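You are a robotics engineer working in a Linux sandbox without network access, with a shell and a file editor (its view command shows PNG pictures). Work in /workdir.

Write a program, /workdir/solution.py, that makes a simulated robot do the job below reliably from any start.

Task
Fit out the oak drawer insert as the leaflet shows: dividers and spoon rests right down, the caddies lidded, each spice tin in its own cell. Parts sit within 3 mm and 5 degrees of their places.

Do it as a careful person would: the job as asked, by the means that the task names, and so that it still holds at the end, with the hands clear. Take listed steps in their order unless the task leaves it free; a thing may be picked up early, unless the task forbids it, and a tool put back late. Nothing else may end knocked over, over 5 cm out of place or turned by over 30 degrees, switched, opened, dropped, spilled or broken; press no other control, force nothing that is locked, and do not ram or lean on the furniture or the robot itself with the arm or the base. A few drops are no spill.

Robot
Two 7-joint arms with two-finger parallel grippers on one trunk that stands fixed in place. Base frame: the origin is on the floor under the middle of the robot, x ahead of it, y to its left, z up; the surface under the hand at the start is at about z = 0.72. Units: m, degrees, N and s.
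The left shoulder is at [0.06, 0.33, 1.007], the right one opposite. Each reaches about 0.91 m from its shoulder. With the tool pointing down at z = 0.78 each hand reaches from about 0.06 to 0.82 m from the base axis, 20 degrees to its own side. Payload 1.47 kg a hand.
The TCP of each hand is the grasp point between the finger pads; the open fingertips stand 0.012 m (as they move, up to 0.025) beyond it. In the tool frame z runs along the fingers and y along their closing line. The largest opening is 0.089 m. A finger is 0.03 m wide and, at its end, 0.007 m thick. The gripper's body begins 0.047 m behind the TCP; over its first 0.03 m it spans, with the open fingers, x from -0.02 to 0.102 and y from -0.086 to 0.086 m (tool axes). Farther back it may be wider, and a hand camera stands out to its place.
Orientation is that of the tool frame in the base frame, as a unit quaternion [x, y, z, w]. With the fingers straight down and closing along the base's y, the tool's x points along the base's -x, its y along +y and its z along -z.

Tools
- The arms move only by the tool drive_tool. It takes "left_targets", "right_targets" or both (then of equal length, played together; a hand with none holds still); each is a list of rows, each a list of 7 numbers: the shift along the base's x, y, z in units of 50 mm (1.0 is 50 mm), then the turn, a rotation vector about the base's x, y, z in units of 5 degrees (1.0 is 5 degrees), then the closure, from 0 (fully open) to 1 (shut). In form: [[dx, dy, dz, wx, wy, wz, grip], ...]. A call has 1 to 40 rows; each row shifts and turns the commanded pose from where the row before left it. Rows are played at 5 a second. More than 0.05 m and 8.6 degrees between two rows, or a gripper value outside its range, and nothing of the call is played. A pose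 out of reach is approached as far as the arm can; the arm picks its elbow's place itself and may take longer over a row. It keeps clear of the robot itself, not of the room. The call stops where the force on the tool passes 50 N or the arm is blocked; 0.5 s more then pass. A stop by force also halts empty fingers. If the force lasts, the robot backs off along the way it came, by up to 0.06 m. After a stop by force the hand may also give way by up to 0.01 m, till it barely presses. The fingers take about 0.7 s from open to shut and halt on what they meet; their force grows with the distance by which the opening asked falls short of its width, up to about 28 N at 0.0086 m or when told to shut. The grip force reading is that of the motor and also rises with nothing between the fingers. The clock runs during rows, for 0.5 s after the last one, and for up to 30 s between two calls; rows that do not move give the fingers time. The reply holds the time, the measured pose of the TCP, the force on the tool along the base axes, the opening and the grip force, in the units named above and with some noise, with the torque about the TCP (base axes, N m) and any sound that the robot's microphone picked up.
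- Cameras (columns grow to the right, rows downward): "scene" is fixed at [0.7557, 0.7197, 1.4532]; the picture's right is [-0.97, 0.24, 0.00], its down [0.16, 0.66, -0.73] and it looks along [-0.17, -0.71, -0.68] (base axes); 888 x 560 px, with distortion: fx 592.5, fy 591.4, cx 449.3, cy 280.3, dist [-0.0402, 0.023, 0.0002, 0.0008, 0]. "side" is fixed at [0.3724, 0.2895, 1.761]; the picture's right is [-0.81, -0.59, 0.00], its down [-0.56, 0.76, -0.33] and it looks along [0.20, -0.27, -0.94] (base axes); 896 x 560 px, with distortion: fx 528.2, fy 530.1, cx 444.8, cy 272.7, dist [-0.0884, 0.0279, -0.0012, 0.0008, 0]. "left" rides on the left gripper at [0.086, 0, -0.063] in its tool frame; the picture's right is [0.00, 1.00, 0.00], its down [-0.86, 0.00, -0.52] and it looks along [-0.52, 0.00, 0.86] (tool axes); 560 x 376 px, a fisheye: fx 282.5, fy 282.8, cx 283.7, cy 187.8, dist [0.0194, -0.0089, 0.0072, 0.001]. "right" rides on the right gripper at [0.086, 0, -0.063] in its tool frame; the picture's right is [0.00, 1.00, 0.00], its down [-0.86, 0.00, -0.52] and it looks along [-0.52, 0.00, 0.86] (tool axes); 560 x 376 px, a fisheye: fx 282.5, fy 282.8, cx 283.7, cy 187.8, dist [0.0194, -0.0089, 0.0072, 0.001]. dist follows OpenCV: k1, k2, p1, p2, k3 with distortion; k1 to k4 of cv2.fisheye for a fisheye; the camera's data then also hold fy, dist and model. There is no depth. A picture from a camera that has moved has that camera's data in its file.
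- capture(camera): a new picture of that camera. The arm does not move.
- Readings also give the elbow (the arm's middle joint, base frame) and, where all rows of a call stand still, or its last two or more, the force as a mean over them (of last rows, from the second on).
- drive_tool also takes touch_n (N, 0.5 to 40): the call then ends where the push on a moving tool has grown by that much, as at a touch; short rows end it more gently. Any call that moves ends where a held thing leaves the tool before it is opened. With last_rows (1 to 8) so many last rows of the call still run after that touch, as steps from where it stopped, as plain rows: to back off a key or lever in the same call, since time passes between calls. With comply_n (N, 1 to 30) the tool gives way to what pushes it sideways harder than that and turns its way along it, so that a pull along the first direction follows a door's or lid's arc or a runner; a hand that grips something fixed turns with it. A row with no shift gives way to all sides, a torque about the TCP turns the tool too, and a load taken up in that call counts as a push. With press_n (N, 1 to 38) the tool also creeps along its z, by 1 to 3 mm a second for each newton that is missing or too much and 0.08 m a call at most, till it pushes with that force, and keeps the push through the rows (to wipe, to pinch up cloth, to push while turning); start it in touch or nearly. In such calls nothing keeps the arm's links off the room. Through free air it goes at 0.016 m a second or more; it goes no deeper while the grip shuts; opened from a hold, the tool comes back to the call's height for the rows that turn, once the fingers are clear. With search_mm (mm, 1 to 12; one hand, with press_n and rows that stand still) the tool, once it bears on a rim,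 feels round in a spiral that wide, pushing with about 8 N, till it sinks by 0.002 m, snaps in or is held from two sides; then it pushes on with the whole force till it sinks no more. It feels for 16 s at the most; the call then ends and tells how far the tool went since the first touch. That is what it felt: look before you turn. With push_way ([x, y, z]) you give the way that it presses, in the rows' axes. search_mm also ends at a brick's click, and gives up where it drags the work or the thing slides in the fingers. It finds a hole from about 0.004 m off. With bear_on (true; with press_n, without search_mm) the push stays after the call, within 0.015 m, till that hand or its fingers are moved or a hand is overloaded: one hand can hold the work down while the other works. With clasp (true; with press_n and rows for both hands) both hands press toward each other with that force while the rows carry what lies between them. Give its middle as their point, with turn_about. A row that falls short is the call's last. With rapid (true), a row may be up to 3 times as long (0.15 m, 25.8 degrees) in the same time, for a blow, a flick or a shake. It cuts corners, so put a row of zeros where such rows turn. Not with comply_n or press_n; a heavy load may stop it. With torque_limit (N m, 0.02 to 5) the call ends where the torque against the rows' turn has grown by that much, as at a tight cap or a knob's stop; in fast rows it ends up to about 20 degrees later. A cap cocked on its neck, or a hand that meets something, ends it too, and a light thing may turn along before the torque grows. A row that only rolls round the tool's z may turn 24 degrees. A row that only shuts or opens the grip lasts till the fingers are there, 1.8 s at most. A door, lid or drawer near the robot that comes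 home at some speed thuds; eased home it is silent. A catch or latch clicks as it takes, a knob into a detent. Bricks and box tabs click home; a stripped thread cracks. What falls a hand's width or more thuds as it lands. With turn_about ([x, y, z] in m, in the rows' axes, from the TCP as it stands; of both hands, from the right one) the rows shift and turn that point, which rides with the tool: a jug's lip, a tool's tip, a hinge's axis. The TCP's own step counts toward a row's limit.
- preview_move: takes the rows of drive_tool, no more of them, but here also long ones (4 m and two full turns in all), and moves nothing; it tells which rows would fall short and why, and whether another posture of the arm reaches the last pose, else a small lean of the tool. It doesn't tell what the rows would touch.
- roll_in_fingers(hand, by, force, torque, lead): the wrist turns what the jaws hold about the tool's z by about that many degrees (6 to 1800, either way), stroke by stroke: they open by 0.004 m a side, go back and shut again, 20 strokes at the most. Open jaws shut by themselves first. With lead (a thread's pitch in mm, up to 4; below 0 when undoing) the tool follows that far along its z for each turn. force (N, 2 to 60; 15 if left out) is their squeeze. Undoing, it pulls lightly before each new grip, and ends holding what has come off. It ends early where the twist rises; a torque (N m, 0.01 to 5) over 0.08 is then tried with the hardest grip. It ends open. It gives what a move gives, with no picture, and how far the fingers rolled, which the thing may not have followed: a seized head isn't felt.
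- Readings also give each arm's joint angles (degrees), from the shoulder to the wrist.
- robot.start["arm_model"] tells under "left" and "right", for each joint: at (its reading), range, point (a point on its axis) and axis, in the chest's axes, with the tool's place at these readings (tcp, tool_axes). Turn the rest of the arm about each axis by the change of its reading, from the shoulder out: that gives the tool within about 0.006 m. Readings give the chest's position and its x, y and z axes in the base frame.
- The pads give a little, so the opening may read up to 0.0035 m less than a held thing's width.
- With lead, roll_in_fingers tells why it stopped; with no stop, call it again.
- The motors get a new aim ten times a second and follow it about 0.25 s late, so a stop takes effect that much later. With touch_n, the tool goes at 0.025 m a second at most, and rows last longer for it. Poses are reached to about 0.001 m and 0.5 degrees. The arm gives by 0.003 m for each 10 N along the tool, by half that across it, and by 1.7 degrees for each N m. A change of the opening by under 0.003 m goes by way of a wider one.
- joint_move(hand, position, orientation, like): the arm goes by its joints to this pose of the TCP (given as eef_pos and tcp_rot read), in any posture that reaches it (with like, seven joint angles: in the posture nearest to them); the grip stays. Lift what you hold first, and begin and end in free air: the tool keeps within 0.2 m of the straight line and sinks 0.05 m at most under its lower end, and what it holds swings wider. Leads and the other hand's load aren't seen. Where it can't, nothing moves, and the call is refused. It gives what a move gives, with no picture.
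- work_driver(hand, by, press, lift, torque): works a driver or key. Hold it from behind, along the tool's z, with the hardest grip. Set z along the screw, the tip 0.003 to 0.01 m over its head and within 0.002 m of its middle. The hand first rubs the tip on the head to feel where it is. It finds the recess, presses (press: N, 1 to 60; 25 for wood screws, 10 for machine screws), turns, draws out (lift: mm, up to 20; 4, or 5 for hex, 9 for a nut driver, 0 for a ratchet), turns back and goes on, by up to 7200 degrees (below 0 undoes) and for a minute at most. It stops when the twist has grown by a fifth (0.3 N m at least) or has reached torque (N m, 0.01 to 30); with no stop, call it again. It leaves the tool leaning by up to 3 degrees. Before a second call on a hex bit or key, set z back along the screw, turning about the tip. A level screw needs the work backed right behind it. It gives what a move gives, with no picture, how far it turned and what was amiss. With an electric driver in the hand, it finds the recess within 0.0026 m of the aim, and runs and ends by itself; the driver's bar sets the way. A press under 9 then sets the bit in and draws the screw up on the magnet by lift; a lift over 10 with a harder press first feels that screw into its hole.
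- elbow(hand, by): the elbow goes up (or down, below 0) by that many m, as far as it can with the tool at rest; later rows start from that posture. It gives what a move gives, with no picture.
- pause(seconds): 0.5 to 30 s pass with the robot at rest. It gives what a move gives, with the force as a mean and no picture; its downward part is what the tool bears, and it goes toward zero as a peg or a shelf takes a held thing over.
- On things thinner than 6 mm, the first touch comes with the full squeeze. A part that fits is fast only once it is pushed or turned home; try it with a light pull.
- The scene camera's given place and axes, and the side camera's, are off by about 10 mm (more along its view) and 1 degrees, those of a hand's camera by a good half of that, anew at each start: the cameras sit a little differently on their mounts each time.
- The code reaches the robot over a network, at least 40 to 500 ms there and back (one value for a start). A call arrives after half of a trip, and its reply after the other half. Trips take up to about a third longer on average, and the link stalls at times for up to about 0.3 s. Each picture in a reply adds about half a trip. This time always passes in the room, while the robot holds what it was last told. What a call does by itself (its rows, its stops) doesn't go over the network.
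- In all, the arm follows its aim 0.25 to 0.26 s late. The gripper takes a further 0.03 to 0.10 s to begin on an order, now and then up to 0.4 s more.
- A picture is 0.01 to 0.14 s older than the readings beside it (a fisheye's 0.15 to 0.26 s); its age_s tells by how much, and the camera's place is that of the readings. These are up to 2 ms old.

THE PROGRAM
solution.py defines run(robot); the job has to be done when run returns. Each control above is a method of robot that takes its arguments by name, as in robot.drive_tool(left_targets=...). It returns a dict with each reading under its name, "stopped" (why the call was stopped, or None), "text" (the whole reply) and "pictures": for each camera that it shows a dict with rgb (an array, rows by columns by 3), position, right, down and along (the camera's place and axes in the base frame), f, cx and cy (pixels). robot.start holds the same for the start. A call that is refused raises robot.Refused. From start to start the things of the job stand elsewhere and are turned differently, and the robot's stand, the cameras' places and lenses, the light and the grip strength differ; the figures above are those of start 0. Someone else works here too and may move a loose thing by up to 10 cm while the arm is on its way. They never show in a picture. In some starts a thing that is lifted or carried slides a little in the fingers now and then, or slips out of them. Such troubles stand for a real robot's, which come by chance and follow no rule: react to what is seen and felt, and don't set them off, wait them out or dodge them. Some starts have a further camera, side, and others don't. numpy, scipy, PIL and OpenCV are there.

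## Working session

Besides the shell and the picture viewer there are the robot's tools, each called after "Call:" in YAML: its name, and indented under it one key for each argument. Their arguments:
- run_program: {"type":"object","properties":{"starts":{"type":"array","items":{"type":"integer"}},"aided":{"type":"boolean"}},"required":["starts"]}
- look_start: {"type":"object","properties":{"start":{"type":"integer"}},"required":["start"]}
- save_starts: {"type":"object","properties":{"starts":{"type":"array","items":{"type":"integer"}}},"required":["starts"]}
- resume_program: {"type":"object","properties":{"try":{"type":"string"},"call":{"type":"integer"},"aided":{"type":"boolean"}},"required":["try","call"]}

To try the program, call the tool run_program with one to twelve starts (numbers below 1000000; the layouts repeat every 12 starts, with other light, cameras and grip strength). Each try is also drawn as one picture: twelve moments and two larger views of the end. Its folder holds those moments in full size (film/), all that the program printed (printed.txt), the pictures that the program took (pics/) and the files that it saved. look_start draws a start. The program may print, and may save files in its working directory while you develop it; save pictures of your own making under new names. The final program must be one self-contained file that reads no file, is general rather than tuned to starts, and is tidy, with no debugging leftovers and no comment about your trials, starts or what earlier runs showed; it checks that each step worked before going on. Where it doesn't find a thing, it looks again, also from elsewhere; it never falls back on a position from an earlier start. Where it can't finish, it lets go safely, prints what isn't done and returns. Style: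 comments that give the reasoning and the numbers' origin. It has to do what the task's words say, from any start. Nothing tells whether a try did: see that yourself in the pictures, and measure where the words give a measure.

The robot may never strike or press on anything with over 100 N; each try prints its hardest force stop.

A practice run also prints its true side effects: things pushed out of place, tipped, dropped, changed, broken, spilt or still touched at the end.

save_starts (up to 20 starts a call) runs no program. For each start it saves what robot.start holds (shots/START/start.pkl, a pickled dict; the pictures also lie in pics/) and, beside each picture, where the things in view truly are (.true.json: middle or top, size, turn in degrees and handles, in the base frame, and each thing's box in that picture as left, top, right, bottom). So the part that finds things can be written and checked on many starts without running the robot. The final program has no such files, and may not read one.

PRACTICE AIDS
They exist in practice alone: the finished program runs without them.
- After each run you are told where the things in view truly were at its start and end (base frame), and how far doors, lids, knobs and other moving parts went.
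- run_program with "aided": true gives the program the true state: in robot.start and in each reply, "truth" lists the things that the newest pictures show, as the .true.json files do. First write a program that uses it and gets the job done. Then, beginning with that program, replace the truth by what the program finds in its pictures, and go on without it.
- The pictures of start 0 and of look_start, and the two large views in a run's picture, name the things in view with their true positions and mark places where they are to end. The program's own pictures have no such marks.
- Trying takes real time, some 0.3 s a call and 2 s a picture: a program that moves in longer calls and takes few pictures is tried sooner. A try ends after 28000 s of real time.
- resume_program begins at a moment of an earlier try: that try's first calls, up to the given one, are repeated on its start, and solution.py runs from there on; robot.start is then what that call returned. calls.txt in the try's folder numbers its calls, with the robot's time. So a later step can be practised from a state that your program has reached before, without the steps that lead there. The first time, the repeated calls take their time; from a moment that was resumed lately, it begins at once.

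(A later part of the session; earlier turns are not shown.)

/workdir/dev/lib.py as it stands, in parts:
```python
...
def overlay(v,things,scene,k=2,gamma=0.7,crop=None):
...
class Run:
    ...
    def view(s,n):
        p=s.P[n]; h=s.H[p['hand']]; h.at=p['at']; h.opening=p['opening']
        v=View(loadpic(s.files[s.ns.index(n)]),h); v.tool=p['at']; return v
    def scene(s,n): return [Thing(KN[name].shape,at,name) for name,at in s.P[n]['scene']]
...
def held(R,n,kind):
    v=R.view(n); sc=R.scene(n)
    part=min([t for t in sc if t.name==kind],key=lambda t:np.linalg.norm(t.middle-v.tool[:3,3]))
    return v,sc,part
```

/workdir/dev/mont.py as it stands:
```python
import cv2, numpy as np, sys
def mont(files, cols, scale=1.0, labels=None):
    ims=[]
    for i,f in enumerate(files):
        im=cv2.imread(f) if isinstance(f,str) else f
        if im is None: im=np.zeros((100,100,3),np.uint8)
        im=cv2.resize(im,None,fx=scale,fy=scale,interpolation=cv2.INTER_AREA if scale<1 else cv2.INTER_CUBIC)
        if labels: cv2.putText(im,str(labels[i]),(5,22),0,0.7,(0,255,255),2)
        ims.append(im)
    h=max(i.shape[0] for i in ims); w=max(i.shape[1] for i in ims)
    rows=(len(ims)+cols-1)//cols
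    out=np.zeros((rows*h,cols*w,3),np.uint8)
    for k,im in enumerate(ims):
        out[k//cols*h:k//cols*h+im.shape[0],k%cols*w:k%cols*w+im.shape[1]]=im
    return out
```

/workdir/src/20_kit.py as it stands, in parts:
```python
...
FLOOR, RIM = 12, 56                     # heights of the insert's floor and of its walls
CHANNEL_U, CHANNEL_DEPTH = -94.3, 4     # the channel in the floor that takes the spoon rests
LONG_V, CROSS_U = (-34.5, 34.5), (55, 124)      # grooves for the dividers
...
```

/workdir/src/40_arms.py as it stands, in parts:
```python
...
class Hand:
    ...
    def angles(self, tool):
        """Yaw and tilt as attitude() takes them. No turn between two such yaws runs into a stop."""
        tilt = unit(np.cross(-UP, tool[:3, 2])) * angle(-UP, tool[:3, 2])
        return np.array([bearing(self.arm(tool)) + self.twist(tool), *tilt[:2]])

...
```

```bash
cd /workdir; cat dev/score.py dev/lib.py; ls dev runs runs/012 runs/012/*; ./lg 012 8 "==== step 4" 200 "==== step 5" | head -120
```

```text
from lib import *
import ast
for d in sorted(sum([glob.glob(f'/workdir/runs/{a}*') for a in sys.argv[1:]],[])):
    try: P=pics(os.path.basename(d))
    except Exception: continue
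    last={}
    T=None
    for p in P.values():
        if p['truth']:
            for t in p['truth']:
                c=np.array(t['centre'])*1e3
                last.setdefault(t['name'],[]).append((c,t['yaw'],t['tilt']))
    if not last: continue
    c,y,_=last['oak drawer insert'][-1]; I=pose([c[0],c[1],720],turn(0,0,y)); out=[]
    for step,kind,seat in LEAFLET:
        name=[k for k,v in KD.items() if v is kind][0]; m=apply(I@seat,kind.shape.middle)
        near=[e for e in last[name] if np.linalg.norm(e[0]-m)<20]
        out.append(kind.name[:2]+(' %.1f'%np.linalg.norm(near[-1][0]-m) if near else ' --'))
    print(os.path.basename(d),*out)
import sys,glob,pickle,json,time,os
sys.path.insert(0,'/workdir/dev')
from mont import mont
for _f in sorted(glob.glob('/workdir/src/[1-8]*.py')): exec(compile(open(_f).read(),_f,'exec'))
def loadpic(f):
    p=json.load(open(f[:-4]+'.json')); p['rgb']=cv2.imread(f)[:,:,::-1].copy(); return p
KD={'oak drawer insert':INSERT,'long divider':LONG,'cross divider':CROSS,'spoon rest':REST,'walnut caddy':CADDY,'caddy lid':LID,**{k+' tin':v for k,v in TINS.items()}}
SH={k:v.shape for k,v in KD.items()}; KN={v.name:v for v in KD.values()}
VERB=[0]
def log(*a):
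    if VERB[0]: print(*a)
def log_reply(r): pass
def delta(A, B): return np.r_[A[:3, 3] - B[:3, 3], turn_vector(A[:3, :3] @ B[:3, :3].T)].round(2).tolist()
def truth(n):
    T={}
    for f in glob.glob(f'/workdir/shots/{n%12}/pics/*.true.json'):
        for t in json.load(open(f))['things']: T[(t['name'],tuple(t['centre']))]=t
    return [Thing(SH[t['name']],pose([t['centre'][0]*1e3,t['centre'][1]*1e3,t['foot_top_z'][0]*1e3],turn(0,0,t['yaw'])),t['name']) for t in T.values()]
def survey_files(n): return [x for x in sorted(glob.glob(f'/workdir/runs/007_start{n}/pics/*.png')) if '000_' not in x]
MOUNT=pose([86.4,0,-63.6],Rotation.from_matrix(np.array([[0,1,0],[-.8563,0,-.5165],[-.5165,0,.8563]]).T).as_matrix())
class FakeHand:
    def __init__(s,n): s.name=n; s.opening=88.9; s.mount_error=np.eye(4); s.white=np.ones(3)
def mkview(f,h,opening=88.9):
    p=loadpic(f); h.opening=opening
    h.at=pose(np.array(p['position'])*1e3,Rotation.from_matrix(np.array([p['right'],p['down'],p['along']]).T).as_matrix())@inverse(MOUNT)
    return View(p,h)
def survey(n):
    H={k:FakeHand(k) for k in ('left','right')}
    return H,[mkview(f,H['right' if 'right' in f else 'left']) for f in survey_files(n)]
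def yaw(T): return np.degrees(np.arctan2(T[1,0],T[0,0]))
def show(T): return f"{T[0,3]:.2f} {T[1,3]:.2f} {T[2,3]:.2f} yaw {yaw(T):.2f} tilt {angle(T[:3,2],UP):.1f}"
def overlay(v,things,scene,k=2,gamma=0.7,crop=None):
    im=cv2.resize((np.clip(v.rgb/255,0,1)**gamma*255).astype(np.uint8)[:,:,::-1],None,fx=k,fy=k,interpolation=cv2.INTER_CUBIC); pts=[]
    for t in things:
        for e in edges_of(t,[v],scene,0):
            o,m=e.match(np.zeros(len(e.points)),1.3); pts.append(e.pixels)
            for p,mm in zip(e.pixels,m):
                cv2.circle(im,tuple(np.rint(((p+0.5)*k-0.5)*16).astype(int)),14,(0,255,0) if mm>0.5 else (0,255,255) if mm>0.2 else (255,0,255),-1,cv2.LINE_AA,4)
    if crop and pts:
        c=(np.concatenate(pts).min(0)+np.concatenate(pts).max(0))/2*k
        im=cv2.getRectSubPix(im,(crop,crop),(float(int(c[0])),float(int(c[1]))))
    return im
def calibrated(n):
    H,V=survey(n); T,M=pickle.load(open(f'/workdir/dev/cal{n}.pkl','rb'))
    for h,m in zip(H.values(),M): h.mount_error=m
    return H,V,Thing(INSERT.shape,T,'insert')
np.set_printoptions(suppress=True,linewidth=200,legacy='1.25')
from collections import defaultdict
def edge_stats(acc,thing,views,scene,fold=(1,1,0),blur=2.0):
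    """pool residuals by model edge"""
    sh=thing.shape
    for e in edges_of(thing,views,scene,2):
        o,m=e.match(np.zeros(len(e.points)),blur); loc=apply(inverse(thing.at),e.points); g=e.gain@thing.at[:3,:3]
        from scipy.spatial import cKDTree
        idx=cKDTree(sh.points).query(loc)[1]
        for i,oo,mm,gg in zip(idx,o,m,g):
            if mm<0.3: continue
            p=sh.points[i]; t=sh.tangents[i]; n=sh.normals[i]
            if sh.smooth[i]: key=('sil',round(np.hypot(*p[:2]),1)); row=[gg@unit(n.sum(0)),0]
            elif abs(np.abs(t).max()-1)>1e-9: key=('rim',round(np.hypot(*p[:2]),1),round(p[2],1)); row=[gg@n[0],gg@n[1]]
            else:
                ax=np.abs(t).argmax(); oth=[k for k in range(3) if k!=ax]; sg=np.where(np.array(fold)*(p<0),-1,1)
                key=('xyz'[ax],)+tuple(round(p[k]*sg[k],1) for k in oth); row=[gg[k]*sg[k] for k in oth]
            acc[key].append((*row,oo))
def edge_report(acc,minn=60):
    for key in sorted(acc,key=str):
        a=np.array(acc[key])
        if len(a)<minn: continue
        w=np.ones(len(a))
        for _ in range(5):
            A=a[:,:2]*w[:,None]; x=np.linalg.solve(A.T@a[:,:2]+np.eye(2)*5,A.T@a[:,2]); r=a[:,2]-a[:,:2]@x; w=1/(1+(r/0.5)**2)
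        print(key,len(a),'shift',x.round(2),'mad %.2f'%np.median(np.abs(r)))

class FakeRobot:
    class Refused(Exception): pass
    def __init__(s,n=0): s.start=pickle.load(open(f'/workdir/shots/{n}/start.pkl','rb'))
def truejob(n):
    j=Job(FakeRobot(n)); b=j.bench
    for t in truth(n):
        p=[p for p in [b.insert]+b.parts if p.at is None and p.shape is t.shape][0]; p.at=t.at
    b.note_layout()
    return j
def pics(run):
    out={}
    with open(f'/workdir/runs/{run}/pics.pkl','rb') as f:
        while True:
            try: p=pickle.load(f); out[p['n']]=p
            except EOFError: return out
class Run:
    def __init__(s,run):
        s.run=run; s.P=pics(run); s.H={k:FakeHand(k) for k in ('left','right')}
        s.files=[x for x in sorted(glob.glob(f'/workdir/runs/{run}/pics/*.png'),key=lambda x:int(os.path.basename(x).split('_')[0])) if '/000_' not in x]
        s.ns=list(s.P)
        for p in s.P.values(): s.H[p['hand']].mount_error=p['mount']
    def view(s,n):
        p=s.P[n]; h=s.H[p['hand']]; h.at=p['at']; h.opening=p['opening']
        v=View(loadpic(s.files[s.ns.index(n)]),h); v.tool=p['at']; return v
    def scene(s,n): return [Thing(KN[name].shape,at,name) for name,at in s.P[n]['scene']]
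    def job(s,n):
        j=Job(FakeRobot(0)); b=j.bench; b.table=s.P[n]['table']
        for name,at in s.P[n]['scene']:
            q=[q for q in [b.insert]+b.parts if q.at is None and q.name==name][0]; q.at=at
        b.racks=[Thing(Shape(sol),at,'rack') for at,sol in s.P[n].get('racks',[])]; b.spots=s.P[n].get('spots',[])
        return j
import re
def events(run,pat):
    out=[];kind=None
    for l in open(f'/workdir/runs/{run}/log.txt'):
        m=re.search(r'==== step \d+ (.*)',l)
        if m: kind=m.group(1).strip()
        if pat in l: out.append((int(l.split()[1][1:]),kind,l.strip()))
    return out
def held(R,n,kind):
    v=R.view(n); sc=R.scene(n)
    part=min([t for t in sc if t.name==kind],key=lambda t:np.linalg.norm(t.middle-v.tool[:3,3]))
    return v,sc,part
dev:
base.py
cal0.pkl
cal1.pkl
cal10.pkl
cal11.pkl
cal2.pkl
cal3.pkl
cal4.pkl
cal5.pkl
cal6.pkl
cal7.pkl
cal8.pkl
cal9.pkl
cam.py
col.pkl
colours.py
colours2.py
ex1.py
ex2.py
ex3.py
ex4.py
ex5.py
fit0.py
lib.py
mont.py
parts0.pkl
parts1.pkl
parts10.pkl
parts11.pkl
parts2.pkl
parts3.pkl
parts4.pkl
parts5.pkl
parts6.pkl
parts7.pkl
parts8.pkl
parts9.pkl
rect.py
score.py
t1.py
t10.py
t11.py
t12.py
t2.py
t3.py
t4.py
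t5.py
t6.py
t7.py
t8.py
t9.py
x0.pkl

runs:
002_start0
003_start0
005_start0
005_start12
006_start0
006_start11
006_start12
006_start3
006_start5
006_start7
006_start8
006_start9
007_start0
007_start1
007_start10
007_start11
007_start2
007_start3
007_start4
007_start5
007_start6
007_start7
007_start8
007_start9
008_start0
008_start10
008_start3
009_start1
009_start10
009_start3
009_start8
010_start0
010_start1
010_start11
010_start12
010_start3
010_start8
011_start0
012_start0
012_start8
c245 ==== step 4 spoon rest
c245 accept spoon rest [304.48 33.13] [-154.8 262. -8.5]
c245 plan spoon rest 6.8 19.5 {'left': ([28. -0. 0.] [ 0. -0. 45.])}
c249 confirm spoon rest 0.82 [-0.23 -0.76 0.01 -0 0 -0.05]
c257 confirm insert 0.79 [0.11 0.04 0.26 -0 0 -0.11]
c257 hand fit 0.37 4.7 [ 1.8 -0. 2.3 -0. 3.8 0. ]
c260 lowered True 9.97 [-0.46 -0.38 9.9 -0.07 -0.11 0.12] [[ 0.3 -0.4 -3.1]]
c261 lowered True 10.2 [-0.37 -0.47 10.1 -0.18 -0.1 0.13] [[-1.2 0.9 -1.5]]
c266 measure spoon rest 0.6 [-0.19 0.09 -1.03 -0.21 0.64 1.1]
c266 accept spoon rest [1.05 1.29] [-0.2 0.1 -1. ]
c266 ==== step 5 spoon restls: cannot access 'runs/012': No such file or directory
ls: cannot access 'runs/012/*': No such file or directory
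```

```bash
cd /workdir; ./lg 012 8 "==== step 4" 200 "==== step 7" | head -120; tail -15 runs/012_start8/printed.txt; ls runs/012_start8 runs/012_start8/film
```

```text
c245 ==== step 4 spoon rest
c245 accept spoon rest [304.48 33.13] [-154.8 262. -8.5]
c245 plan spoon rest 6.8 19.5 {'left': ([28. -0. 0.] [ 0. -0. 45.])}
c249 confirm spoon rest 0.82 [-0.23 -0.76 0.01 -0 0 -0.05]
c257 confirm insert 0.79 [0.11 0.04 0.26 -0 0 -0.11]
c257 hand fit 0.37 4.7 [ 1.8 -0. 2.3 -0. 3.8 0. ]
c260 lowered True 9.97 [-0.46 -0.38 9.9 -0.07 -0.11 0.12] [[ 0.3 -0.4 -3.1]]
c261 lowered True 10.2 [-0.37 -0.47 10.1 -0.18 -0.1 0.13] [[-1.2 0.9 -1.5]]
c266 measure spoon rest 0.6 [-0.19 0.09 -1.03 -0.21 0.64 1.1]
c266 accept spoon rest [1.05 1.29] [-0.2 0.1 -1. ]
c266 ==== step 5 spoon rest
c266 accept spoon rest [284.84 5.08] [ -6. 284.7 -8. ]
c266 plan spoon rest 6.5 19.5 {'left': ([-0. 0. -0.] [-0. 0. 45.])}
c271 confirm spoon rest 0.81 [-0.05 -0.19 -0.03 -0 0 -0.32]
c281 confirm insert 0.77 [0.01 -0.51 0.05 -0 0 0.02]
c281 hand fit 0.53 2.5 [-1.6 -0. 1.6 0. -0.6 -0. ]
c283 lowered False -2.27 [0.17 1.1 -2.31 -0.07 -0.04 0.11] [[-2.4 0.3 3.2]]
c288 measure spoon rest 0.67 [2.38 0.75 -1.54 -0.15 -0.24 0.09]
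c288 accept spoon rest [2.87 0.3 ] [ 2.3 1. -1.5]
c288 MISHAP the spoon rest isn't seen in its place
c288 search spoon rest [610. 85. 752.]
c305 confirm insert 0.77 [0.07 0.36 -0.19 0 0 0.03]
c305 hunt flat spoon rest 0.31 613.6 124.1 765.4 yaw -5.8 tilt 90
c305 hunt leaning spoon rest 0.31 606.2 45.3 765.4 yaw -5.1 tilt 89.5
c305 search spoon rest [610. 85. 752.]
c322 confirm insert 0.82 [0.11 -0.11 0.11 0 -0 -0.02]
c322 hunt flat spoon rest 0.66 609.7 84.8 726.3 yaw 174.6 tilt 0
c322 ==== step 5 spoon rest
c322 accept spoon rest [2.75 0.12] [ 1.6 0.9 -2.1]
c322 plan spoon rest 6 19.5 {'left': ([-5. 0. -0.] [-0. 0. 51.])}
c326 confirm spoon rest 0.72 [0.03 -0.3 0.06 0 0 0.12]
c335 confirm insert 0.82 [-0.32 -0.01 0.03 -0 0 -0.03]
c335 hand fit 0.49 2.1 [-1.8 0. 0.6 -0. -0.8 0. ]
c337 lowered False -2.3 [0.5 0.25 -2.45 0.16 0.23 -0.13] [[-0.7 1.  3.3]]
c342 measure spoon rest 0.7 [2.28 -0.38 -1.77 -0.1 -0.58 -0.13]
c342 accept spoon rest [2.71 0.6 ] [ 2.3 -0.2 -1.8]
c342 MISHAP the spoon rest isn't seen in its place
c342 search spoon rest [610. 84. 752.]
c360 confirm insert 0.79 [0.18 0.18 -0.26 0 0 0.06]
c360 hunt flat spoon rest 0.32 613.3 123.4 765.4 yaw -5.7 tilt 90
c360 hunt leaning spoon rest 0.32 606 44.5 765.1 yaw 175 tilt 89.2
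c360 search spoon rest [610. 84. 752.]
c377 confirm insert 0.83 [0.1 -0.07 0.11 0 -0 -0.03]
c377 hunt flat spoon rest 0.66 609.5 84.1 726 yaw 174.7 tilt 0
c377 ==== step 5 spoon rest
c377 accept spoon rest [2.68 0.09] [ 1.5 0.1 -2.3]
c377 plan spoon rest 6 19.5 {'left': ([-5. 0. -0.] [-0. 0. 51.])}
c381 confirm spoon rest 0.71 [-0.33 -0.13 0.08 0 0 -0.1]
c390 confirm insert 0.81 [0.01 -0.45 0.11 -0 0 -0.02]
c390 hand fit 0.51 1.9 [-1.7 -0. 0.7 0. -0.4 -0. ]
c396 lowered True -1.81 [0.02 0.23 -1.88 0.01 -0.13 0] [[-0.3 0.  0.5]]
c401 measure spoon rest 0.62 [0.38 -0.08 -1.19 0.01 0.35 0.24]
c401 accept spoon rest [1.31 0.43] [ 0.4 -0. -1.2]
c401 ==== step 6 spoon rest
c401 accept spoon rest [346.77 26.82] [ 54.4 342.4 -7.9]
c401 plan spoon rest 6.5 19.5 {'left': ([-32. 0. -0.] [-0. 0. 51.])}
c406 confirm spoon rest 0.82 [-0.08 -0.33 -0.12 0 0 0.09]
c415 confirm insert 0.86 [0.08 0.04 0.02 0 -0 -0.01]
c415 hand fit 0.49 2.1 [-1.8 -0. 0.7 0. -0.8 0. ]
c421 lowered True -2.04 [-0.27 -0.06 -2.14 0.14 -0.17 0.02] [[-0.9 0.3 0.7]]
c426 measure spoon rest 0.7 [1.48 -0.2 -2.13 0.09 -0.99 0.21]
c426 accept spoon rest [2.39 1.01] [ 1.5 -0.1 -2.1]
c426 ==== inspect 4
c443 confirm insert 0.77 [-0.19 0.47 -0.12 -0 0 0.08]
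c443 measure spoon rest 0.59 [0.59 -0.04 -1.03 0.22 -1.49 -0.03]
c443 accept spoon rest [2.06 1.36] [ 0.4 0.1 -2.1]
c443 measure spoon rest 0.59 [-0.87 -0.42 -0.26 -0.25 1.08 -0.27]
c443 accept spoon rest [2.54 0.19] [ 0.7 -0.6 -2.4]
c443 measure spoon rest 0.54 [-1.11 -0.57 -0.93 -0.32 0.38 -0.51]
c443 accept spoon rest [2.22 0.84] [-0.7 -0.7 -2.1]
c443 ==== step 6 spoon rest
c443 accept spoon rest [2.54 0.19] [ 0.7 -0.6 -2.4]
c443 plan spoon rest 6 19.5 {'left': ([-5. -0. 0.] [-0. 0. 51.])}
c449 confirm spoon rest 0.73 [-0.2 0.02 0 0 -0 0.13]
c458 confirm insert 0.85 [-0.06 -0.23 -0.05 0 -0 -0.08]
c458 hand fit 0.5 1.1 [-1. 0. -0.1 -0. 0. 0. ]
c460 lowered False -2.05 [0.31 0.09 -2.14 0.13 -0.14 -0.33] [[-0.8 1.5 3.1]]
c465 measure spoon rest 0.69 [1.7 -0.15 -1.72 -0.02 -1.3 -0.33]
c465 accept spoon rest [2.07 1.35] [ 1.7 0. -1.7]
c465 ==== inspect 4
c483 confirm insert 0.77 [0.1 0.35 -0.05 0 0 0.07]
c483 measure spoon rest 0.57 [-0.36 -0.01 -0.18 -0.03 0.36 -0.01]
c483 accept spoon rest [2.25 1.16] [ 0. 0. -2.2]
c483 measure spoon rest 0.6 [-1.02 -0.14 -0.61 -0.17 0.42 -0.16]
c483 accept spoon rest [2.36 1.03] [ 0.7 -0.2 -2.3]
c483 measure spoon rest 0.53 [-0.42 0.08 -0.2 0.11 0.35 0.02]
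c483 accept spoon rest [2.47 1.13] [-1.1 -0.7 -2.3]
c483 ==== step 7 caddy
Mishap: the spoon rest isn't seen in its place
Mishap: the spoon rest isn't seen in its place
All parts are in their places.
runs/012_start8:
calls.txt
film
film.png
log.txt
pics
pics.pkl
printed.txt
solution.py

runs/012_start8/film:
00_0s.png
01_39s.png
02_89s.png
03_165s.png
04_276s.png
05_384s.png
06_595s.png
07_821s.png
08_1014s.png
09_1195s.png
10_1472s.png
11_1677s.png
```

```bash
cd /workdir; sed -i 's/^CHANNEL_U, CHANNEL_DEPTH = -94.3, 4 /CHANNEL_U, CHANNEL_DEPTH = -94.3, 6 /' src/20_kit.py; for s in 0 8; do ./lg 012 $s | grep -A0 'hand fit\|==== step' | paste - - | cut -c1-140 | head -30; done; cat dev/mont.py; cd dev; cat > t13.py <<'E'
from lib import *
R=Run('012_start8'); ims=[]
for n in (257,281,335):
    v,sc,part=held(R,n,'spoon rest'); part.held=True
    ims.append(overlay(v,[part],sc,k=3,crop=500))
cv2.imwrite('/workdir/view/a.png',np.hstack(ims))
E
python3 t13.py
```

```text
c92 ==== step 0 long divider	--
c123 ==== step 1 long divider	--
c170 ==== step 2 cross divider	--
c187 hand fit 0.64 0.2 [ 0.1 0. 0.1 -0. 0. 0. ]	--
c196 ==== step 3 cross divider	--
c216 hand fit 0.62 0.8 [-0.3 -0. -0.6 -0. 0. 0. ]	--
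c245 ==== step 4 spoon rest	--
c258 hand fit 0.52 2.3 [-2. -0. 0.4 0. -1.2 -0. ]	--
c267 ==== step 5 spoon rest	--
c279 hand fit 0.56 1.8 [-1.5 -0. 0.5 0. -1. -0. ]	--
c288 ==== step 6 spoon rest	--
c303 hand fit 0.68 1.8 [-1.1 0. -0.7 -0. -2.1 0. ]	--
c328 ==== step 7 caddy	--
c340 hand fit 0.71 1.1 [-0.9 0. 0.5 -0. -0.1 0. ]	--
c350 ==== step 8 caddy	--
c362 hand fit 0.56 1 [-0.6 -0. -0.7 0. 0. -0. ]	--
c387 ==== step 9 lid	--
c402 hand fit 0.7 1.5 [-1.3 0. 0.4 -0. -0.5 0. ]	--
c409 ==== step 10 lid	--
c422 hand fit 0.68 1.2 [-0.7 0. 0.9 -0. -0.1 -0.1]	--
c447 ==== step 11 pepper tin	--
c462 hand fit 0.58 0.3 [ 0.2 -0. -0.1 0. 0.1 0. ]	--
c475 ==== step 12 paprika tin	--
c489 hand fit 0.56 2.5 [-1.8 -0. 1. 0. -1.7 -0. ]	--
c499 ==== step 13 thyme tin	--
c513 hand fit 0.68 0.5 [ 0.4 -0. 0.1 0. -0. 0. ]	--
c523 ==== step 14 curry tin	--
c540 hand fit 0.52 2 [-0.9 -0. 1.1 0. -1. -0. ]	
c92 ==== step 0 long divider	--
c122 ==== step 1 long divider	--
c168 ==== step 2 cross divider	--
c184 hand fit 0.68 0.5 [ 0.2 0. 0.3 0. -0.1 0. ]	--
c192 ==== step 3 cross divider	--
c212 hand fit 0.67 1.2 [ 0.8 -0. 0.8 0. 0.1 0. ]	--
c245 ==== step 4 spoon rest	--
c257 hand fit 0.37 4.7 [ 1.8 -0. 2.3 -0. 3.8 0. ]	--
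c266 ==== step 5 spoon rest	--
c281 hand fit 0.53 2.5 [-1.6 -0. 1.6 0. -0.6 -0. ]	--
c322 ==== step 5 spoon rest	--
c335 hand fit 0.49 2.1 [-1.8 0. 0.6 -0. -0.8 0. ]	--
c377 ==== step 5 spoon rest	--
c390 hand fit 0.51 1.9 [-1.7 -0. 0.7 0. -0.4 -0. ]	--
c401 ==== step 6 spoon rest	--
c415 hand fit 0.49 2.1 [-1.8 -0. 0.7 0. -0.8 0. ]	--
c443 ==== step 6 spoon rest	--
c458 hand fit 0.5 1.1 [-1. 0. -0.1 -0. 0. 0. ]	--
c483 ==== step 7 caddy	--
c496 hand fit 0.68 0.8 [-0.4 0. 0.5 -0. -0.3 0. ]	--
c506 ==== step 8 caddy	--
c518 hand fit 0.72 0.9 [ 0.6 -0. 0.5 -0. -0.1 -0. ]	--
c543 ==== step 5 spoon rest	--
c556 hand fit 0.54 0.6 [-0. -0. -0.3 0. -0.4 -0. ]	--
c580 ==== step 5 spoon rest	--
c595 hand fit 0.52 1.7 [-1.5 -0. 0.3 -0. -0.8 0. ]	--
c624 ==== step 9 lid	--
c636 hand fit 0.67 1.3 [ 0.3 0. -0.8 -0. 0.8 -0.1]	--
c645 ==== step 10 lid	--
c660 hand fit 0.63 1.4 [-1. 0. 0.8 0. -0.3 -0. ]	--
import cv2, numpy as np, sys
def mont(files, cols, scale=1.0, labels=None):
    ims=[]
    for i,f in enumerate(files):
        im=cv2.imread(f) if isinstance(f,str) else f
        if im is None: im=np.zeros((100,100,3),np.uint8)
        im=cv2.resize(im,None,fx=scale,fy=scale,interpolation=cv2.INTER_AREA if scale<1 else cv2.INTER_CUBIC)
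        if labels: cv2.putText(im,str(labels[i]),(5,22),0,0.7,(0,255,255),2)
        ims.append(im)
    h=max(i.shape[0] for i in ims); w=max(i.shape[1] for i in ims)
    rows=(len(ims)+cols-1)//cols
    out=np.zeros((rows*h,cols*w,3),np.uint8)
    for k,im in enumerate(ims):
        out[k//cols*h:k//cols*h+im.shape[0],k%cols*w:k%cols*w+im.shape[1]]=im
    return out
```

View /workdir/view/a.png

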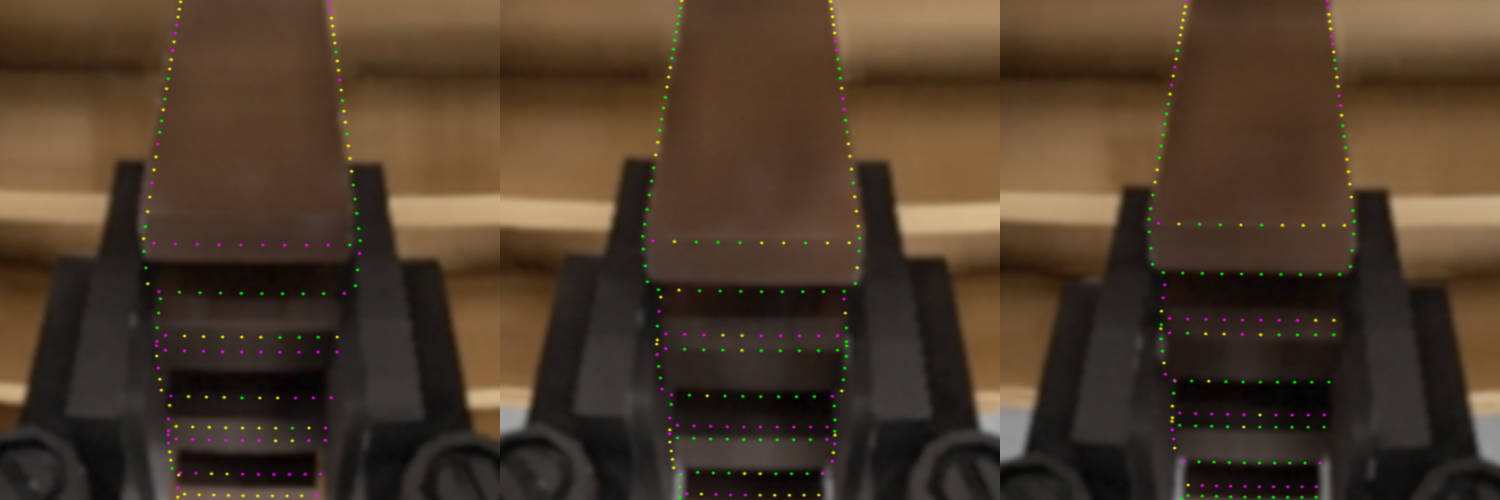

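```bash
cd /workdir; ./lg 012 8 "==== step 7" 120 "==== inspect 5" | grep -v 'plan\|confirm insert'; ./lg 012 8 "==== step 9" 120  | grep -v 'plan\|confirm insert\|spoon'; grep truth runs/012_start8/log.txt | tail -22 | cut -c20-120
```

```text
c483 ==== step 7 caddy
c483 accept caddy [162.08 8.1 ] [156.9 39. -12. ]
c487 confirm caddy 0.86 [-0.32 0.28 -0.16 -0 0 -0.19]
c496 hand fit 0.68 0.8 [-0.4 0. 0.5 -0. -0.3 0. ]
c501 lowered True 0.14 [0.49 -1.38 -0.06 0.13 -0.26 0.03] [[ 0.5 0.3 -0.1]]
c506 measure caddy 0.68 [-0.03 -1.55 -0.07 0.1 0.22 0]
c506 accept caddy [1.6 0.24] [ 1.5 0.1 -0.1]
c506 ==== step 8 caddy
c506 accept caddy [235.44 33.53] [233.9 -23.7 -11.9]
c510 confirm caddy 0.9 [-0.35 -0.23 -0.14 0 -0 -0.11]
c518 hand fit 0.72 0.9 [ 0.6 -0. 0.5 -0. -0.1 -0. ]
c520 lowered True 0.44 [0.23 -0.43 0.38 0.07 0.06 -0.08] [[0.7 0.  0.2]]
c525 measure caddy 0.74 [-0.99 0.49 -0.06 0.12 -0.08 0.04]
c525 accept caddy [1.12 0.15] [-0.4 -1. -0.1]
c525 ==== inspect 5
c624 ==== step 9 lid
c624 accept lid [217.31 11.46] [ 135.6 -157.3 -64.1]
c628 confirm lid 0.78 [-0.42 0.16 -0.03 0 -0 0.09]
c636 hand fit 0.67 1.3 [ 0.3 0. -0.8 -0. 0.8 -0.1]
c640 lowered True -0.61 [-0.19 -0.03 -0.67 -0.08 -0.02 -0.41] [[ 0.2 -0.3 0.1]]
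c645 measure lid 0.66 [-0.48 -0.11 -0.31 -0.19 0.02 -0.4]
c645 accept lid [0.57 0.44] [-0.5 -0.2 -0.3]
c645 ==== step 10 lid
c645 accept lid [271.98 4.71] [-229.8 -130.7 -63.8]
c650 confirm lid 0.79 [-0.22 -0.07 -0.1 0 -0 -0.14]
c660 hand fit 0.63 1.4 [-1. 0. 0.8 0. -0.3 -0. ]
c663 lowered True 0.09 [-1.22 0.42 -0 0.02 -0.15 0.11] [[ 1.  -0.1 0.5]]
c668 measure lid 0.74 [-1.18 0.09 -0.53 -0.02 0.01 0.12]
c668 accept lid [1.29 0.13] [-0. 1.2 -0.5]
c668 ==== inspect 6
c686 measure lid 0.72 [0.24 0.18 0.46 0.63 -0.14 -0.18]
c686 accept lid [0.98 0.63] [ 0.2 1. -0.1]
c686 measure lid 0.71 [-0.08 0.19 0.31 -0.01 -0.19 -0.03]
c686 accept lid [0.61 0.5 ] [-0.6 0. -0. ]
c700 hand fit 0.49 1.5 [ 0.4 -0. -1.3 0. 0.3 -0. ]
c705 lowered False -2.37 [0.4 -0.45 -2.44 -0 -0.13 0.26] [[-0.4 0.2 4.4]]
c710 ==== inspect 4
c727 measure lid 0.65 [-0.15 1.04 0.51 -0.71 0.07 0.51]
c727 accept lid [1.78 0.47] [1.2 1.2 0.4]
c727 measure lid 0.64 [-0.14 -0.51 -0.43 0.68 0.26 0.07]
c727 accept lid [0.97 0.61] [-0.7 -0.5 -0.4]
c727 ==== step 11 pepper tin
c727 accept pepper tin [292.08 0.02] [ 252.5 -146.3 -12.2]
c731 confirm pepper tin 0.83 [0.52 -0.21 -0.01 -0 0 0]
c739 hand fit 0.66 1.2 [ 0.1 -0. -0.4 0. -0.7 -0. ]
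c743 lowered True 0.16 [0.79 -0.71 -0.03 0.03 -0.36 -0.13] [[ 0.7 -0.3 1. ]]
c748 measure pepper tin 0.63 [0.81 1.98 0.88 2.44 -0.12 0.06]
c748 accept pepper tin [1.31 2.44] [-2. 0.6 0.9]
c748 ==== step 12 paprika tin
c748 accept paprika tin [99.63 0.02] [ 94.7 28.8 -11.6]
c753 confirm paprika tin 0.73 [0.4 0.05 0.08 -0 0 -0.32]
c763 hand fit 0.52 0.5 [-0.1 -0. 0. 0. -0.5 0. ]
c772 lowered True 1.19 [0.93 0.39 0.89 0.34 -0.27 0.15] [[ 0.  -0.2 -0.2]]
c777 measure paprika tin 0.39 [0.98 0.49 0.69 0.1 -0.76 -0.02]
c777 accept paprika tin [0.99 0.77] [-0.6 0.9 0.7]
c777 ==== step 13 thyme tin
c777 accept thyme tin [278.6 0.02] [277.7 18.4 -11.8]
c781 confirm thyme tin 0.71 [0.27 -0.18 -0.02 -0 -0 -0.24]
c790 hand fit 0.65 1.3 [-0.2 -0. -0.3 0. -1.1 0. ]
c802 lowered True 0.06 [0.64 -0.28 -0.07 0.04 -0.25 -0.16] [[0.2 0.5 0.1]]
c807 measure thyme tin 0.49 [1.37 0.04 0.43 0.13 -1.08 0.05]
c807 accept thyme tin [0.89 1.09] [-0.2 1.4 0.4]
c807 ==== step 14 curry tin
c807 accept curry tin [124.15 0.02] [123.4 7.4 -11.6]
c812 confirm curry tin 0.77 [0.4 0.29 0.11 -0 -0 -0.2]
c820 hand fit 0.54 0.8 [-0.3 -0. 0.6 0. -0.3 0. ]
c829 lowered True 1.51 [-0.11 0.1 1.37 0.14 -0.14 -0.03] [[0.3 0.  0.7]]
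c830 lowered True 1.54 [-0.69 -0.02 1.37 -0.12 0.25 0.08] [[-0.2 -0.3 0.1]]
c835 measure curry tin 0.68 [-1.02 0.74 0.71 0.22 -0.3 0.02]
c835 accept curry tin [1.52 0.37] [-0.6 -1.1 0.7]
c835 ==== inspect 7
c852 measure lid 0.76 [0.34 -1.26 -0.4 0.44 0.27 -0.46]
c852 accept lid [0.7 0.39] [-0. 0.7 0. ]
c852 measure lid 0.72 [0.13 0.25 0.45 -0.47 0.67 -0.04]
c852 accept lid [0.45 0.86] [-0.6 -0.2 0. ]
c852 measure pepper tin 0.66 [0.98 0.46 -1.04 -2.3 -0.24 -0.26]
c852 accept pepper tin [2.86 0.38] [-2.6 1.6 -0.2]
c852 measure paprika tin 0.45 [1.01 0.42 -0.23 0.72 -0.73 -0.05]
c852 accept paprika tin [1.35 1.7 ] [-1.1 1.9 0.5]
c852 measure thyme tin 0.49 [-0.48 -0.18 -0.16 -0.24 0.65 -0.04]
c852 accept thyme tin [0.71 0.45] [0.1 0.9 0.3]
c852 measure curry tin 0.67 [-0.01 0.29 -0.22 0.25 -0.22 0.1]
c852 accept curry tin [1.6 0.7] [-0.9 -1.1 0.5]
c852 ==== step 11 pepper tin
c852 accept pepper tin [2.86 0.38] [-2.6 1.6 -0.2]
c856 confirm pepper tin 0.55 [0.16 -0.06 0.05 -0 0 -0.28]
c864 hand fit 0.58 0.6 [-0.3 0. 0.3 0. -0.1 0. ]
c867 lowered False 0.53 [-0.23 0.27 0.38 0.03 -0.26 -0.12] [[-0.6 0.9 3.7]]
c872 measure pepper tin 0.6 [-0.6 -0.27 0.08 -0.29 -0.58 -0.06]
c872 accept pepper tin [0.93 0.65] [ 0.3 -0.6 0.1]
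c872 ==== inspect 7
c890 measure lid 0.75 [0.02 0.12 -0.02 0.1 -0.11 0.05]
c890 accept lid [0.71 0.45] [0.1 0.7 0. ]
c890 measure lid 0.72 [0.02 0.11 -0.05 -0.16 -0.18 0.11]
c890 accept lid [0.43 0.67] [-0.5 -0.1 -0. ]
c890 measure pepper tin 0.64 [0.05 0.46 -0.27 0.2 0.31 0.05]
c890 accept pepper tin [0.76 0.29] [-0.1 -0.6 -0.2]
c890 measure paprika tin 0.44 [-0.36 0.19 -0.08 0.2 0.4 0.17]
c890 accept paprika tin [1.23 1.5 ] [-1.2 1.5 0.4]
c890 measure thyme tin 0.48 [0.46 0.1 -0.07 0.11 -0.48 -0.13]
c890 accept thyme tin [0.87 0.92] [-0.1 1.3 0.2]
c890 measure curry tin 0.68 [-0.01 -0.39 -0.2 -0.38 -0.02 0.36]
c890 accept curry tin [1.49 0.55] [-0.5 -1.1 0.3]
 truth walnut caddy (0.661, -0.106, 0.761) -95.0 0
 truth walnut caddy (0.653, -0.173, 0.761) -5.0 0
 truth spoon rest (0.61, 0.084, 0.823) -5.0 1
 truth spoon rest (0.61, 0.084, 0.751) -5.0 0
 truth spoon rest (0.608, 0.084, 0.822) -5.0 0
 truth spoon rest (0.608, 0.084, 0.751) -6.0 0
 truth caddy lid (0.662, -0.108, 0.819) -95.0 0
 truth caddy lid (0.661, -0.106, 0.797) -95.0 0
 truth caddy lid (0.654, -0.172, 0.839) -96.0 0
 truth caddy lid (0.652, -0.173, 0.797) -95.0 0
 truth spoon rest (0.54, 0.091, 0.823) -5.0 1
  truth pepper tin (0.592, -0.099, 0.856) -67.0 0
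  truth pepper tin (0.593, -0.1, 0.763) -67.0 0
  truth paprika tin (0.587, -0.169, 0.855) -83.0 0
  truth pepper tin (0.593, -0.096, 0.763) -67.0 0
  truth paprika tin (0.586, -0.167, 0.763) -83.0 0
  truth thyme tin (0.524, -0.092, 0.843) -56.0 0
  truth thyme tin (0.523, -0.093, 0.763) -56.0 0
  truth curry tin (0.518, -0.162, 0.841) -82.0 1
  truth curry tin (0.515, -0.161, 0.763) -82.0 0
  truth pepper tin (0.591, -0.098, 0.855) -82.0 0
  truth pepper tin (0.591, -0.098, 0.763) -82.0 0
```

```bash
cd /workdir; for s in 0 8; do grep -o 'j\[[^]]*\]' runs/012_start$s/log.txt | tr -d 'j[],' | awk 'NR%2==1{if($4>lm)lm=$4; if(ln==""||$4<ln)ln=$4} NR%2==0{if($4<rm)rm=$4; if(rn==""||$4>rn)rn=$4} END{print "left elbow y",ln,lm,"right",rm,rn}'; done; grep -n 'j\[[^]]*, -[45][0-9][0-9]\]' runs/012_start0/log.txt | awk '{print $2, $(NF-3),$(NF-2),$(NF-1),$NF}' | awk 'NR%12==0' | head -30
```

```text
left elbow y 156 398 right -537 -146
left elbow y 142 446 right -543 -134
```

```bash
cd /workdir; ./raw 012 8 738 748 r; ./raw 012 8 825 835 r;  for s in 0 8; do awk '/==== /{st=$5" "$6" "$7} /  > /{ if (match($0,/r \[[^j]*j\[[^]]*\]/)) {s=substr($0,RSTART,RLENGTH); n=split(s,a,/[ ,\]\[]+/); if (a[n-1]<-490) print $2,st,a[2],a[3],a[4],"j",a[n-4],a[n-3],a[n-2],a[n-1]} }' runs/012_start$s/log.txt | awk 'NR%4==1' | head -24; done
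```

```text
1396.6 c738 > r [590.3, -98.7, 895.4] o55.1/17 F[0, 0, -1] j[12, 59, 17, -279] 
1396.6 c739 truth pepper tin (0.592, -0.099, 0.856) -67.0 0
1396.6 c739 confirm insert 0.87 [0.06, -0.35, -0.17, 0.0, -0.0, -0.02]
1396.6 c739 hand fit 0.66 1.2 [ 0.1 -0. -0.4 0. -0.7 -0. ]
1401.2 c740 > r [589.9, -98.0, 848.4] o55.1/17 F[0, 0, -2] j[12, 53, 18, -275] 
1402.3 c741 > r [590.6, -99.3, 849.7] o55.1/17 F[0, 0, 0] j[12, 53, 18, -277] 
1409.1 c742 > r [591.3, -99.3, 804.4] o55.1/17 F[0, 0, -1] j[11, 48, 19, -269] 
1411.1 c743 > r [591.1, -100.0, 802.0] o55.1/17 F[1, 0, 1] j[11, 47, 19, -270] row 5 (right hand): touch
1411.1 c743 lowered True 0.16 [0.79, -0.71, -0.03, 0.03, -0.36, -0.13] [[ 0.7, -0.3, 1. ])]
1412.7 c744 > r [591.2, -100.0, 802.0] o61.2/0 F[0, 0, 0] j[11, 47, 19, -270] 
1414.8 c745 > r [590.9, -99.1, 852.5] o61.4/0 F[0, 0, 0] j[12, 53, 18, -278] 
1416.6 c746 > r [591.0, -99.1, 852.4] o88.7/0 F[0, 0, -1] j[12, 53, 18, -278] 
1417.6 c747 > r [591.0, -99.1, 852.4] o88.7/0 F[0, 0, 0] j[12, 53, 18, -278] 
1417.6 c748 truth pepper tin (0.593, -0.1, 0.763) -67.0 0
1417.6 c748 measure pepper tin 0.63 [0.81, 1.98, 0.88, 2.44, -0.12, 0.06]
1417.6 c748 accept pepper tin [1.31 2.44] [-2. 0.6 0.9]
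1417.6 c748 ==== step 12 paprika tin
1417.6 c748 accept paprika tin [99.63 0.02] [ 94.7 28.8 -11.6]
1417.6 c748 plan paprika tin 15.5 56 {'right': ([-6., -0., 0.]), [ 0., -0., 74.]))}
1553.8 c825 > r [515.8, -160.7, 805.3] o55.1/17 F[0, 0, -1] j[14, 38, -15, -303] 
1554.8 c826 > r [516.7, -161.7, 804.5] o55.1/17 F[0, 0, 0] j[13, 39, -15, -299] 
1555.8 c827 > r [516.6, -161.7, 804.6] o55.1/17 F[0, -1, 0] j[13, 39, -14, -301] 
1556.8 c828 > r [515.5, -161.8, 805.5] o55.1/17 F[0, 0, 0] j[14, 38, -15, -303] 
1558.7 c829 > r [515.6, -161.3, 803.4] o55.1/17 F[0, 0, 1] j[13, 38, -15, -300] row 5 (right hand): touch
1558.7 c829 lowered True 1.51 [-0.11, 0.1, 1.37, 0.14, -0.14, -0.03] [[0.3, 0. , 0.7])]
1560.4 c830 > r [515.5, -161.1, 803.4] o55.1/17 F[0, 0, 0] j[13, 39, -15, -302] row 4 (right hand): touch
1560.4 c830 lowered True 1.54 [-0.69, -0.02, 1.37, -0.12, 0.25, 0.08] [[-0.2, -0.3, 0.1])]
1562.5 c831 > r [514.7, -160.5, 803.4] o60.5/0 F[0, 0, -1] j[13, 39, -15, -302] 
1564.5 c832 > r [515.2, -160.5, 854.0] o60.5/0 F[0, 0, 0] j[14, 46, -17, -303] 
1566.3 c833 > r [515.3, -160.6, 853.9] o88.3/0 F[0, 0, 0] j[14, 46, -16, -302] 
1567.4 c834 > r [515.3, -160.6, 853.8] o88.3/0 F[0, 1, 0] j[14, 46, -16, -302] 
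1567.4 c835 truth curry tin (0.515, -0.161, 0.763) -82.0 0
1567.4 c835 measure curry tin 0.68 [-1.02, 0.74, 0.71, 0.22, -0.3, 0.02]
1567.4 c835 accept curry tin [1.52 0.37] [-0.6 -1.1 0.7]
1567.4 c835 ==== inspect 7
c72  398.0 -338.8 970.6 j -54 81 35 -537
c72  399.4 -339.7 968.1 j -55 80 35 -543
```

```bash
cd /workdir; ./raw 012 8 760 778 r; cd dev; cat > t13.py <<'E'
from lib import *
R=Run('012_start8'); ims=[]
for n in (763,777):
    p=R.P[n]; print(n,Hand('right',-1).angles(p['at']))
    v=R.view(n); sc=R.scene(n)
    ims.append(overlay(v,[t for t in sc if 'tin' in t.name],sc,k=1.5))
cv2.imwrite('/workdir/view/a.png',np.hstack(ims))
E
python3 t13.py
```

```text
1439.8 c760 > r [605.5, -264.9, 900.3] o55.2/16 F[0, 0, -1] j[5, 57, 14, -317] 
1441.7 c761 > r [585.9, -169.3, 898.0] o55.2/17 F[-1, 0, -1] j[8, 57, 25, -298] 
1442.7 c762 > r [585.9, -169.0, 898.3] o55.2/17 F[0, 0, -1] j[8, 57, 25, -298] 
1442.7 c763 truth paprika tin (0.587, -0.169, 0.855) -83.0 0
1442.7 c763 confirm insert 0.82 [-0.19, 0.22, -0.15, -0.0, -0.0, 0.03]
1442.7 c763 hand fit 0.52 0.5 [-0.1 -0. 0. 0. -0.5 0. ]
1447.3 c764 > r [583.4, -167.3, 853.1] o55.2/17 F[0, 0, -1] j[8, 50, 25, -294] 
1448.3 c765 > r [583.3, -167.3, 852.9] o55.2/17 F[0, 0, -2] j[8, 50, 25, -295] 
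1449.3 c766 > r [584.9, -167.4, 852.3] o55.2/17 F[0, 0, -1] j[8, 50, 25, -295] 
1456.0 c767 > r [585.1, -167.9, 808.9] o55.2/16 F[0, 0, -1] j[7, 44, 26, -291] 
1456.9 c768 > r [584.2, -166.5, 809.0] o55.2/17 F[0, 0, 0] j[7, 44, 26, -289] 
1457.9 c769 > r [585.2, -168.3, 808.7] o55.2/17 F[1, -1, -1] j[7, 44, 26, -294] 
1459.0 c770 > r [584.6, -166.8, 808.6] o55.2/17 F[0, 0, -2] j[7, 45, 25, -291] 
1460.1 c771 > r [584.7, -168.0, 808.9] o55.2/17 F[-1, 0, -1] j[7, 44, 26, -290] 
1462.0 c772 > r [585.3, -167.7, 806.6] o55.2/16 F[0, 0, 0] j[7, 44, 25, -289] row 5 (right hand): touch
1462.0 c772 lowered True 1.19 [0.93, 0.39, 0.89, 0.34, -0.27, 0.15] [[ 0. , -0.2, -0.2])]
1463.7 c773 > r [585.3, -167.7, 806.6] o61.2/0 F[1, 0, 1] j[7, 44, 25, -289] 
1465.7 c774 > r [584.7, -167.8, 853.9] o61.2/0 F[1, 0, -1] j[8, 50, 25, -293] 
1467.5 c775 > r [584.7, -167.9, 854.0] o89.0/0 F[0, 0, 0] j[8, 50, 25, -293] 
1468.5 c776 > r [584.7, -167.9, 854.0] o89.0/0 F[0, -1, 0] j[8, 50, 25, -293] 
1468.5 c777 truth pepper tin (0.593, -0.096, 0.763) -67.0 0
1468.5 c777 truth paprika tin (0.586, -0.167, 0.763) -83.0 0
1468.5 c777 measure paprika tin 0.39 [0.98, 0.49, 0.69, 0.1, -0.76, -0.02]
1468.5 c777 accept paprika tin [0.99 0.77] [-0.6 0.9 0.7]
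1468.5 c777 ==== step 13 thyme tin
1468.5 c777 accept thyme tin [278.6 0.02] [277.7 18.4 -11.8]
1468.5 c777 plan thyme tin 8.8 56 {'right': ([ 2., -0., -0.]), [ 0., -0., 71.]))}
1472.2 c778 > r [516.8, -370.8, 862.2] o89.0/0 F[-1, 1, 0] j[1, 46, -7, -337] 
763 [-5.38722208  0.         -0.        ]
777 [-5.158295    0.21347761 -0.35373343]
```

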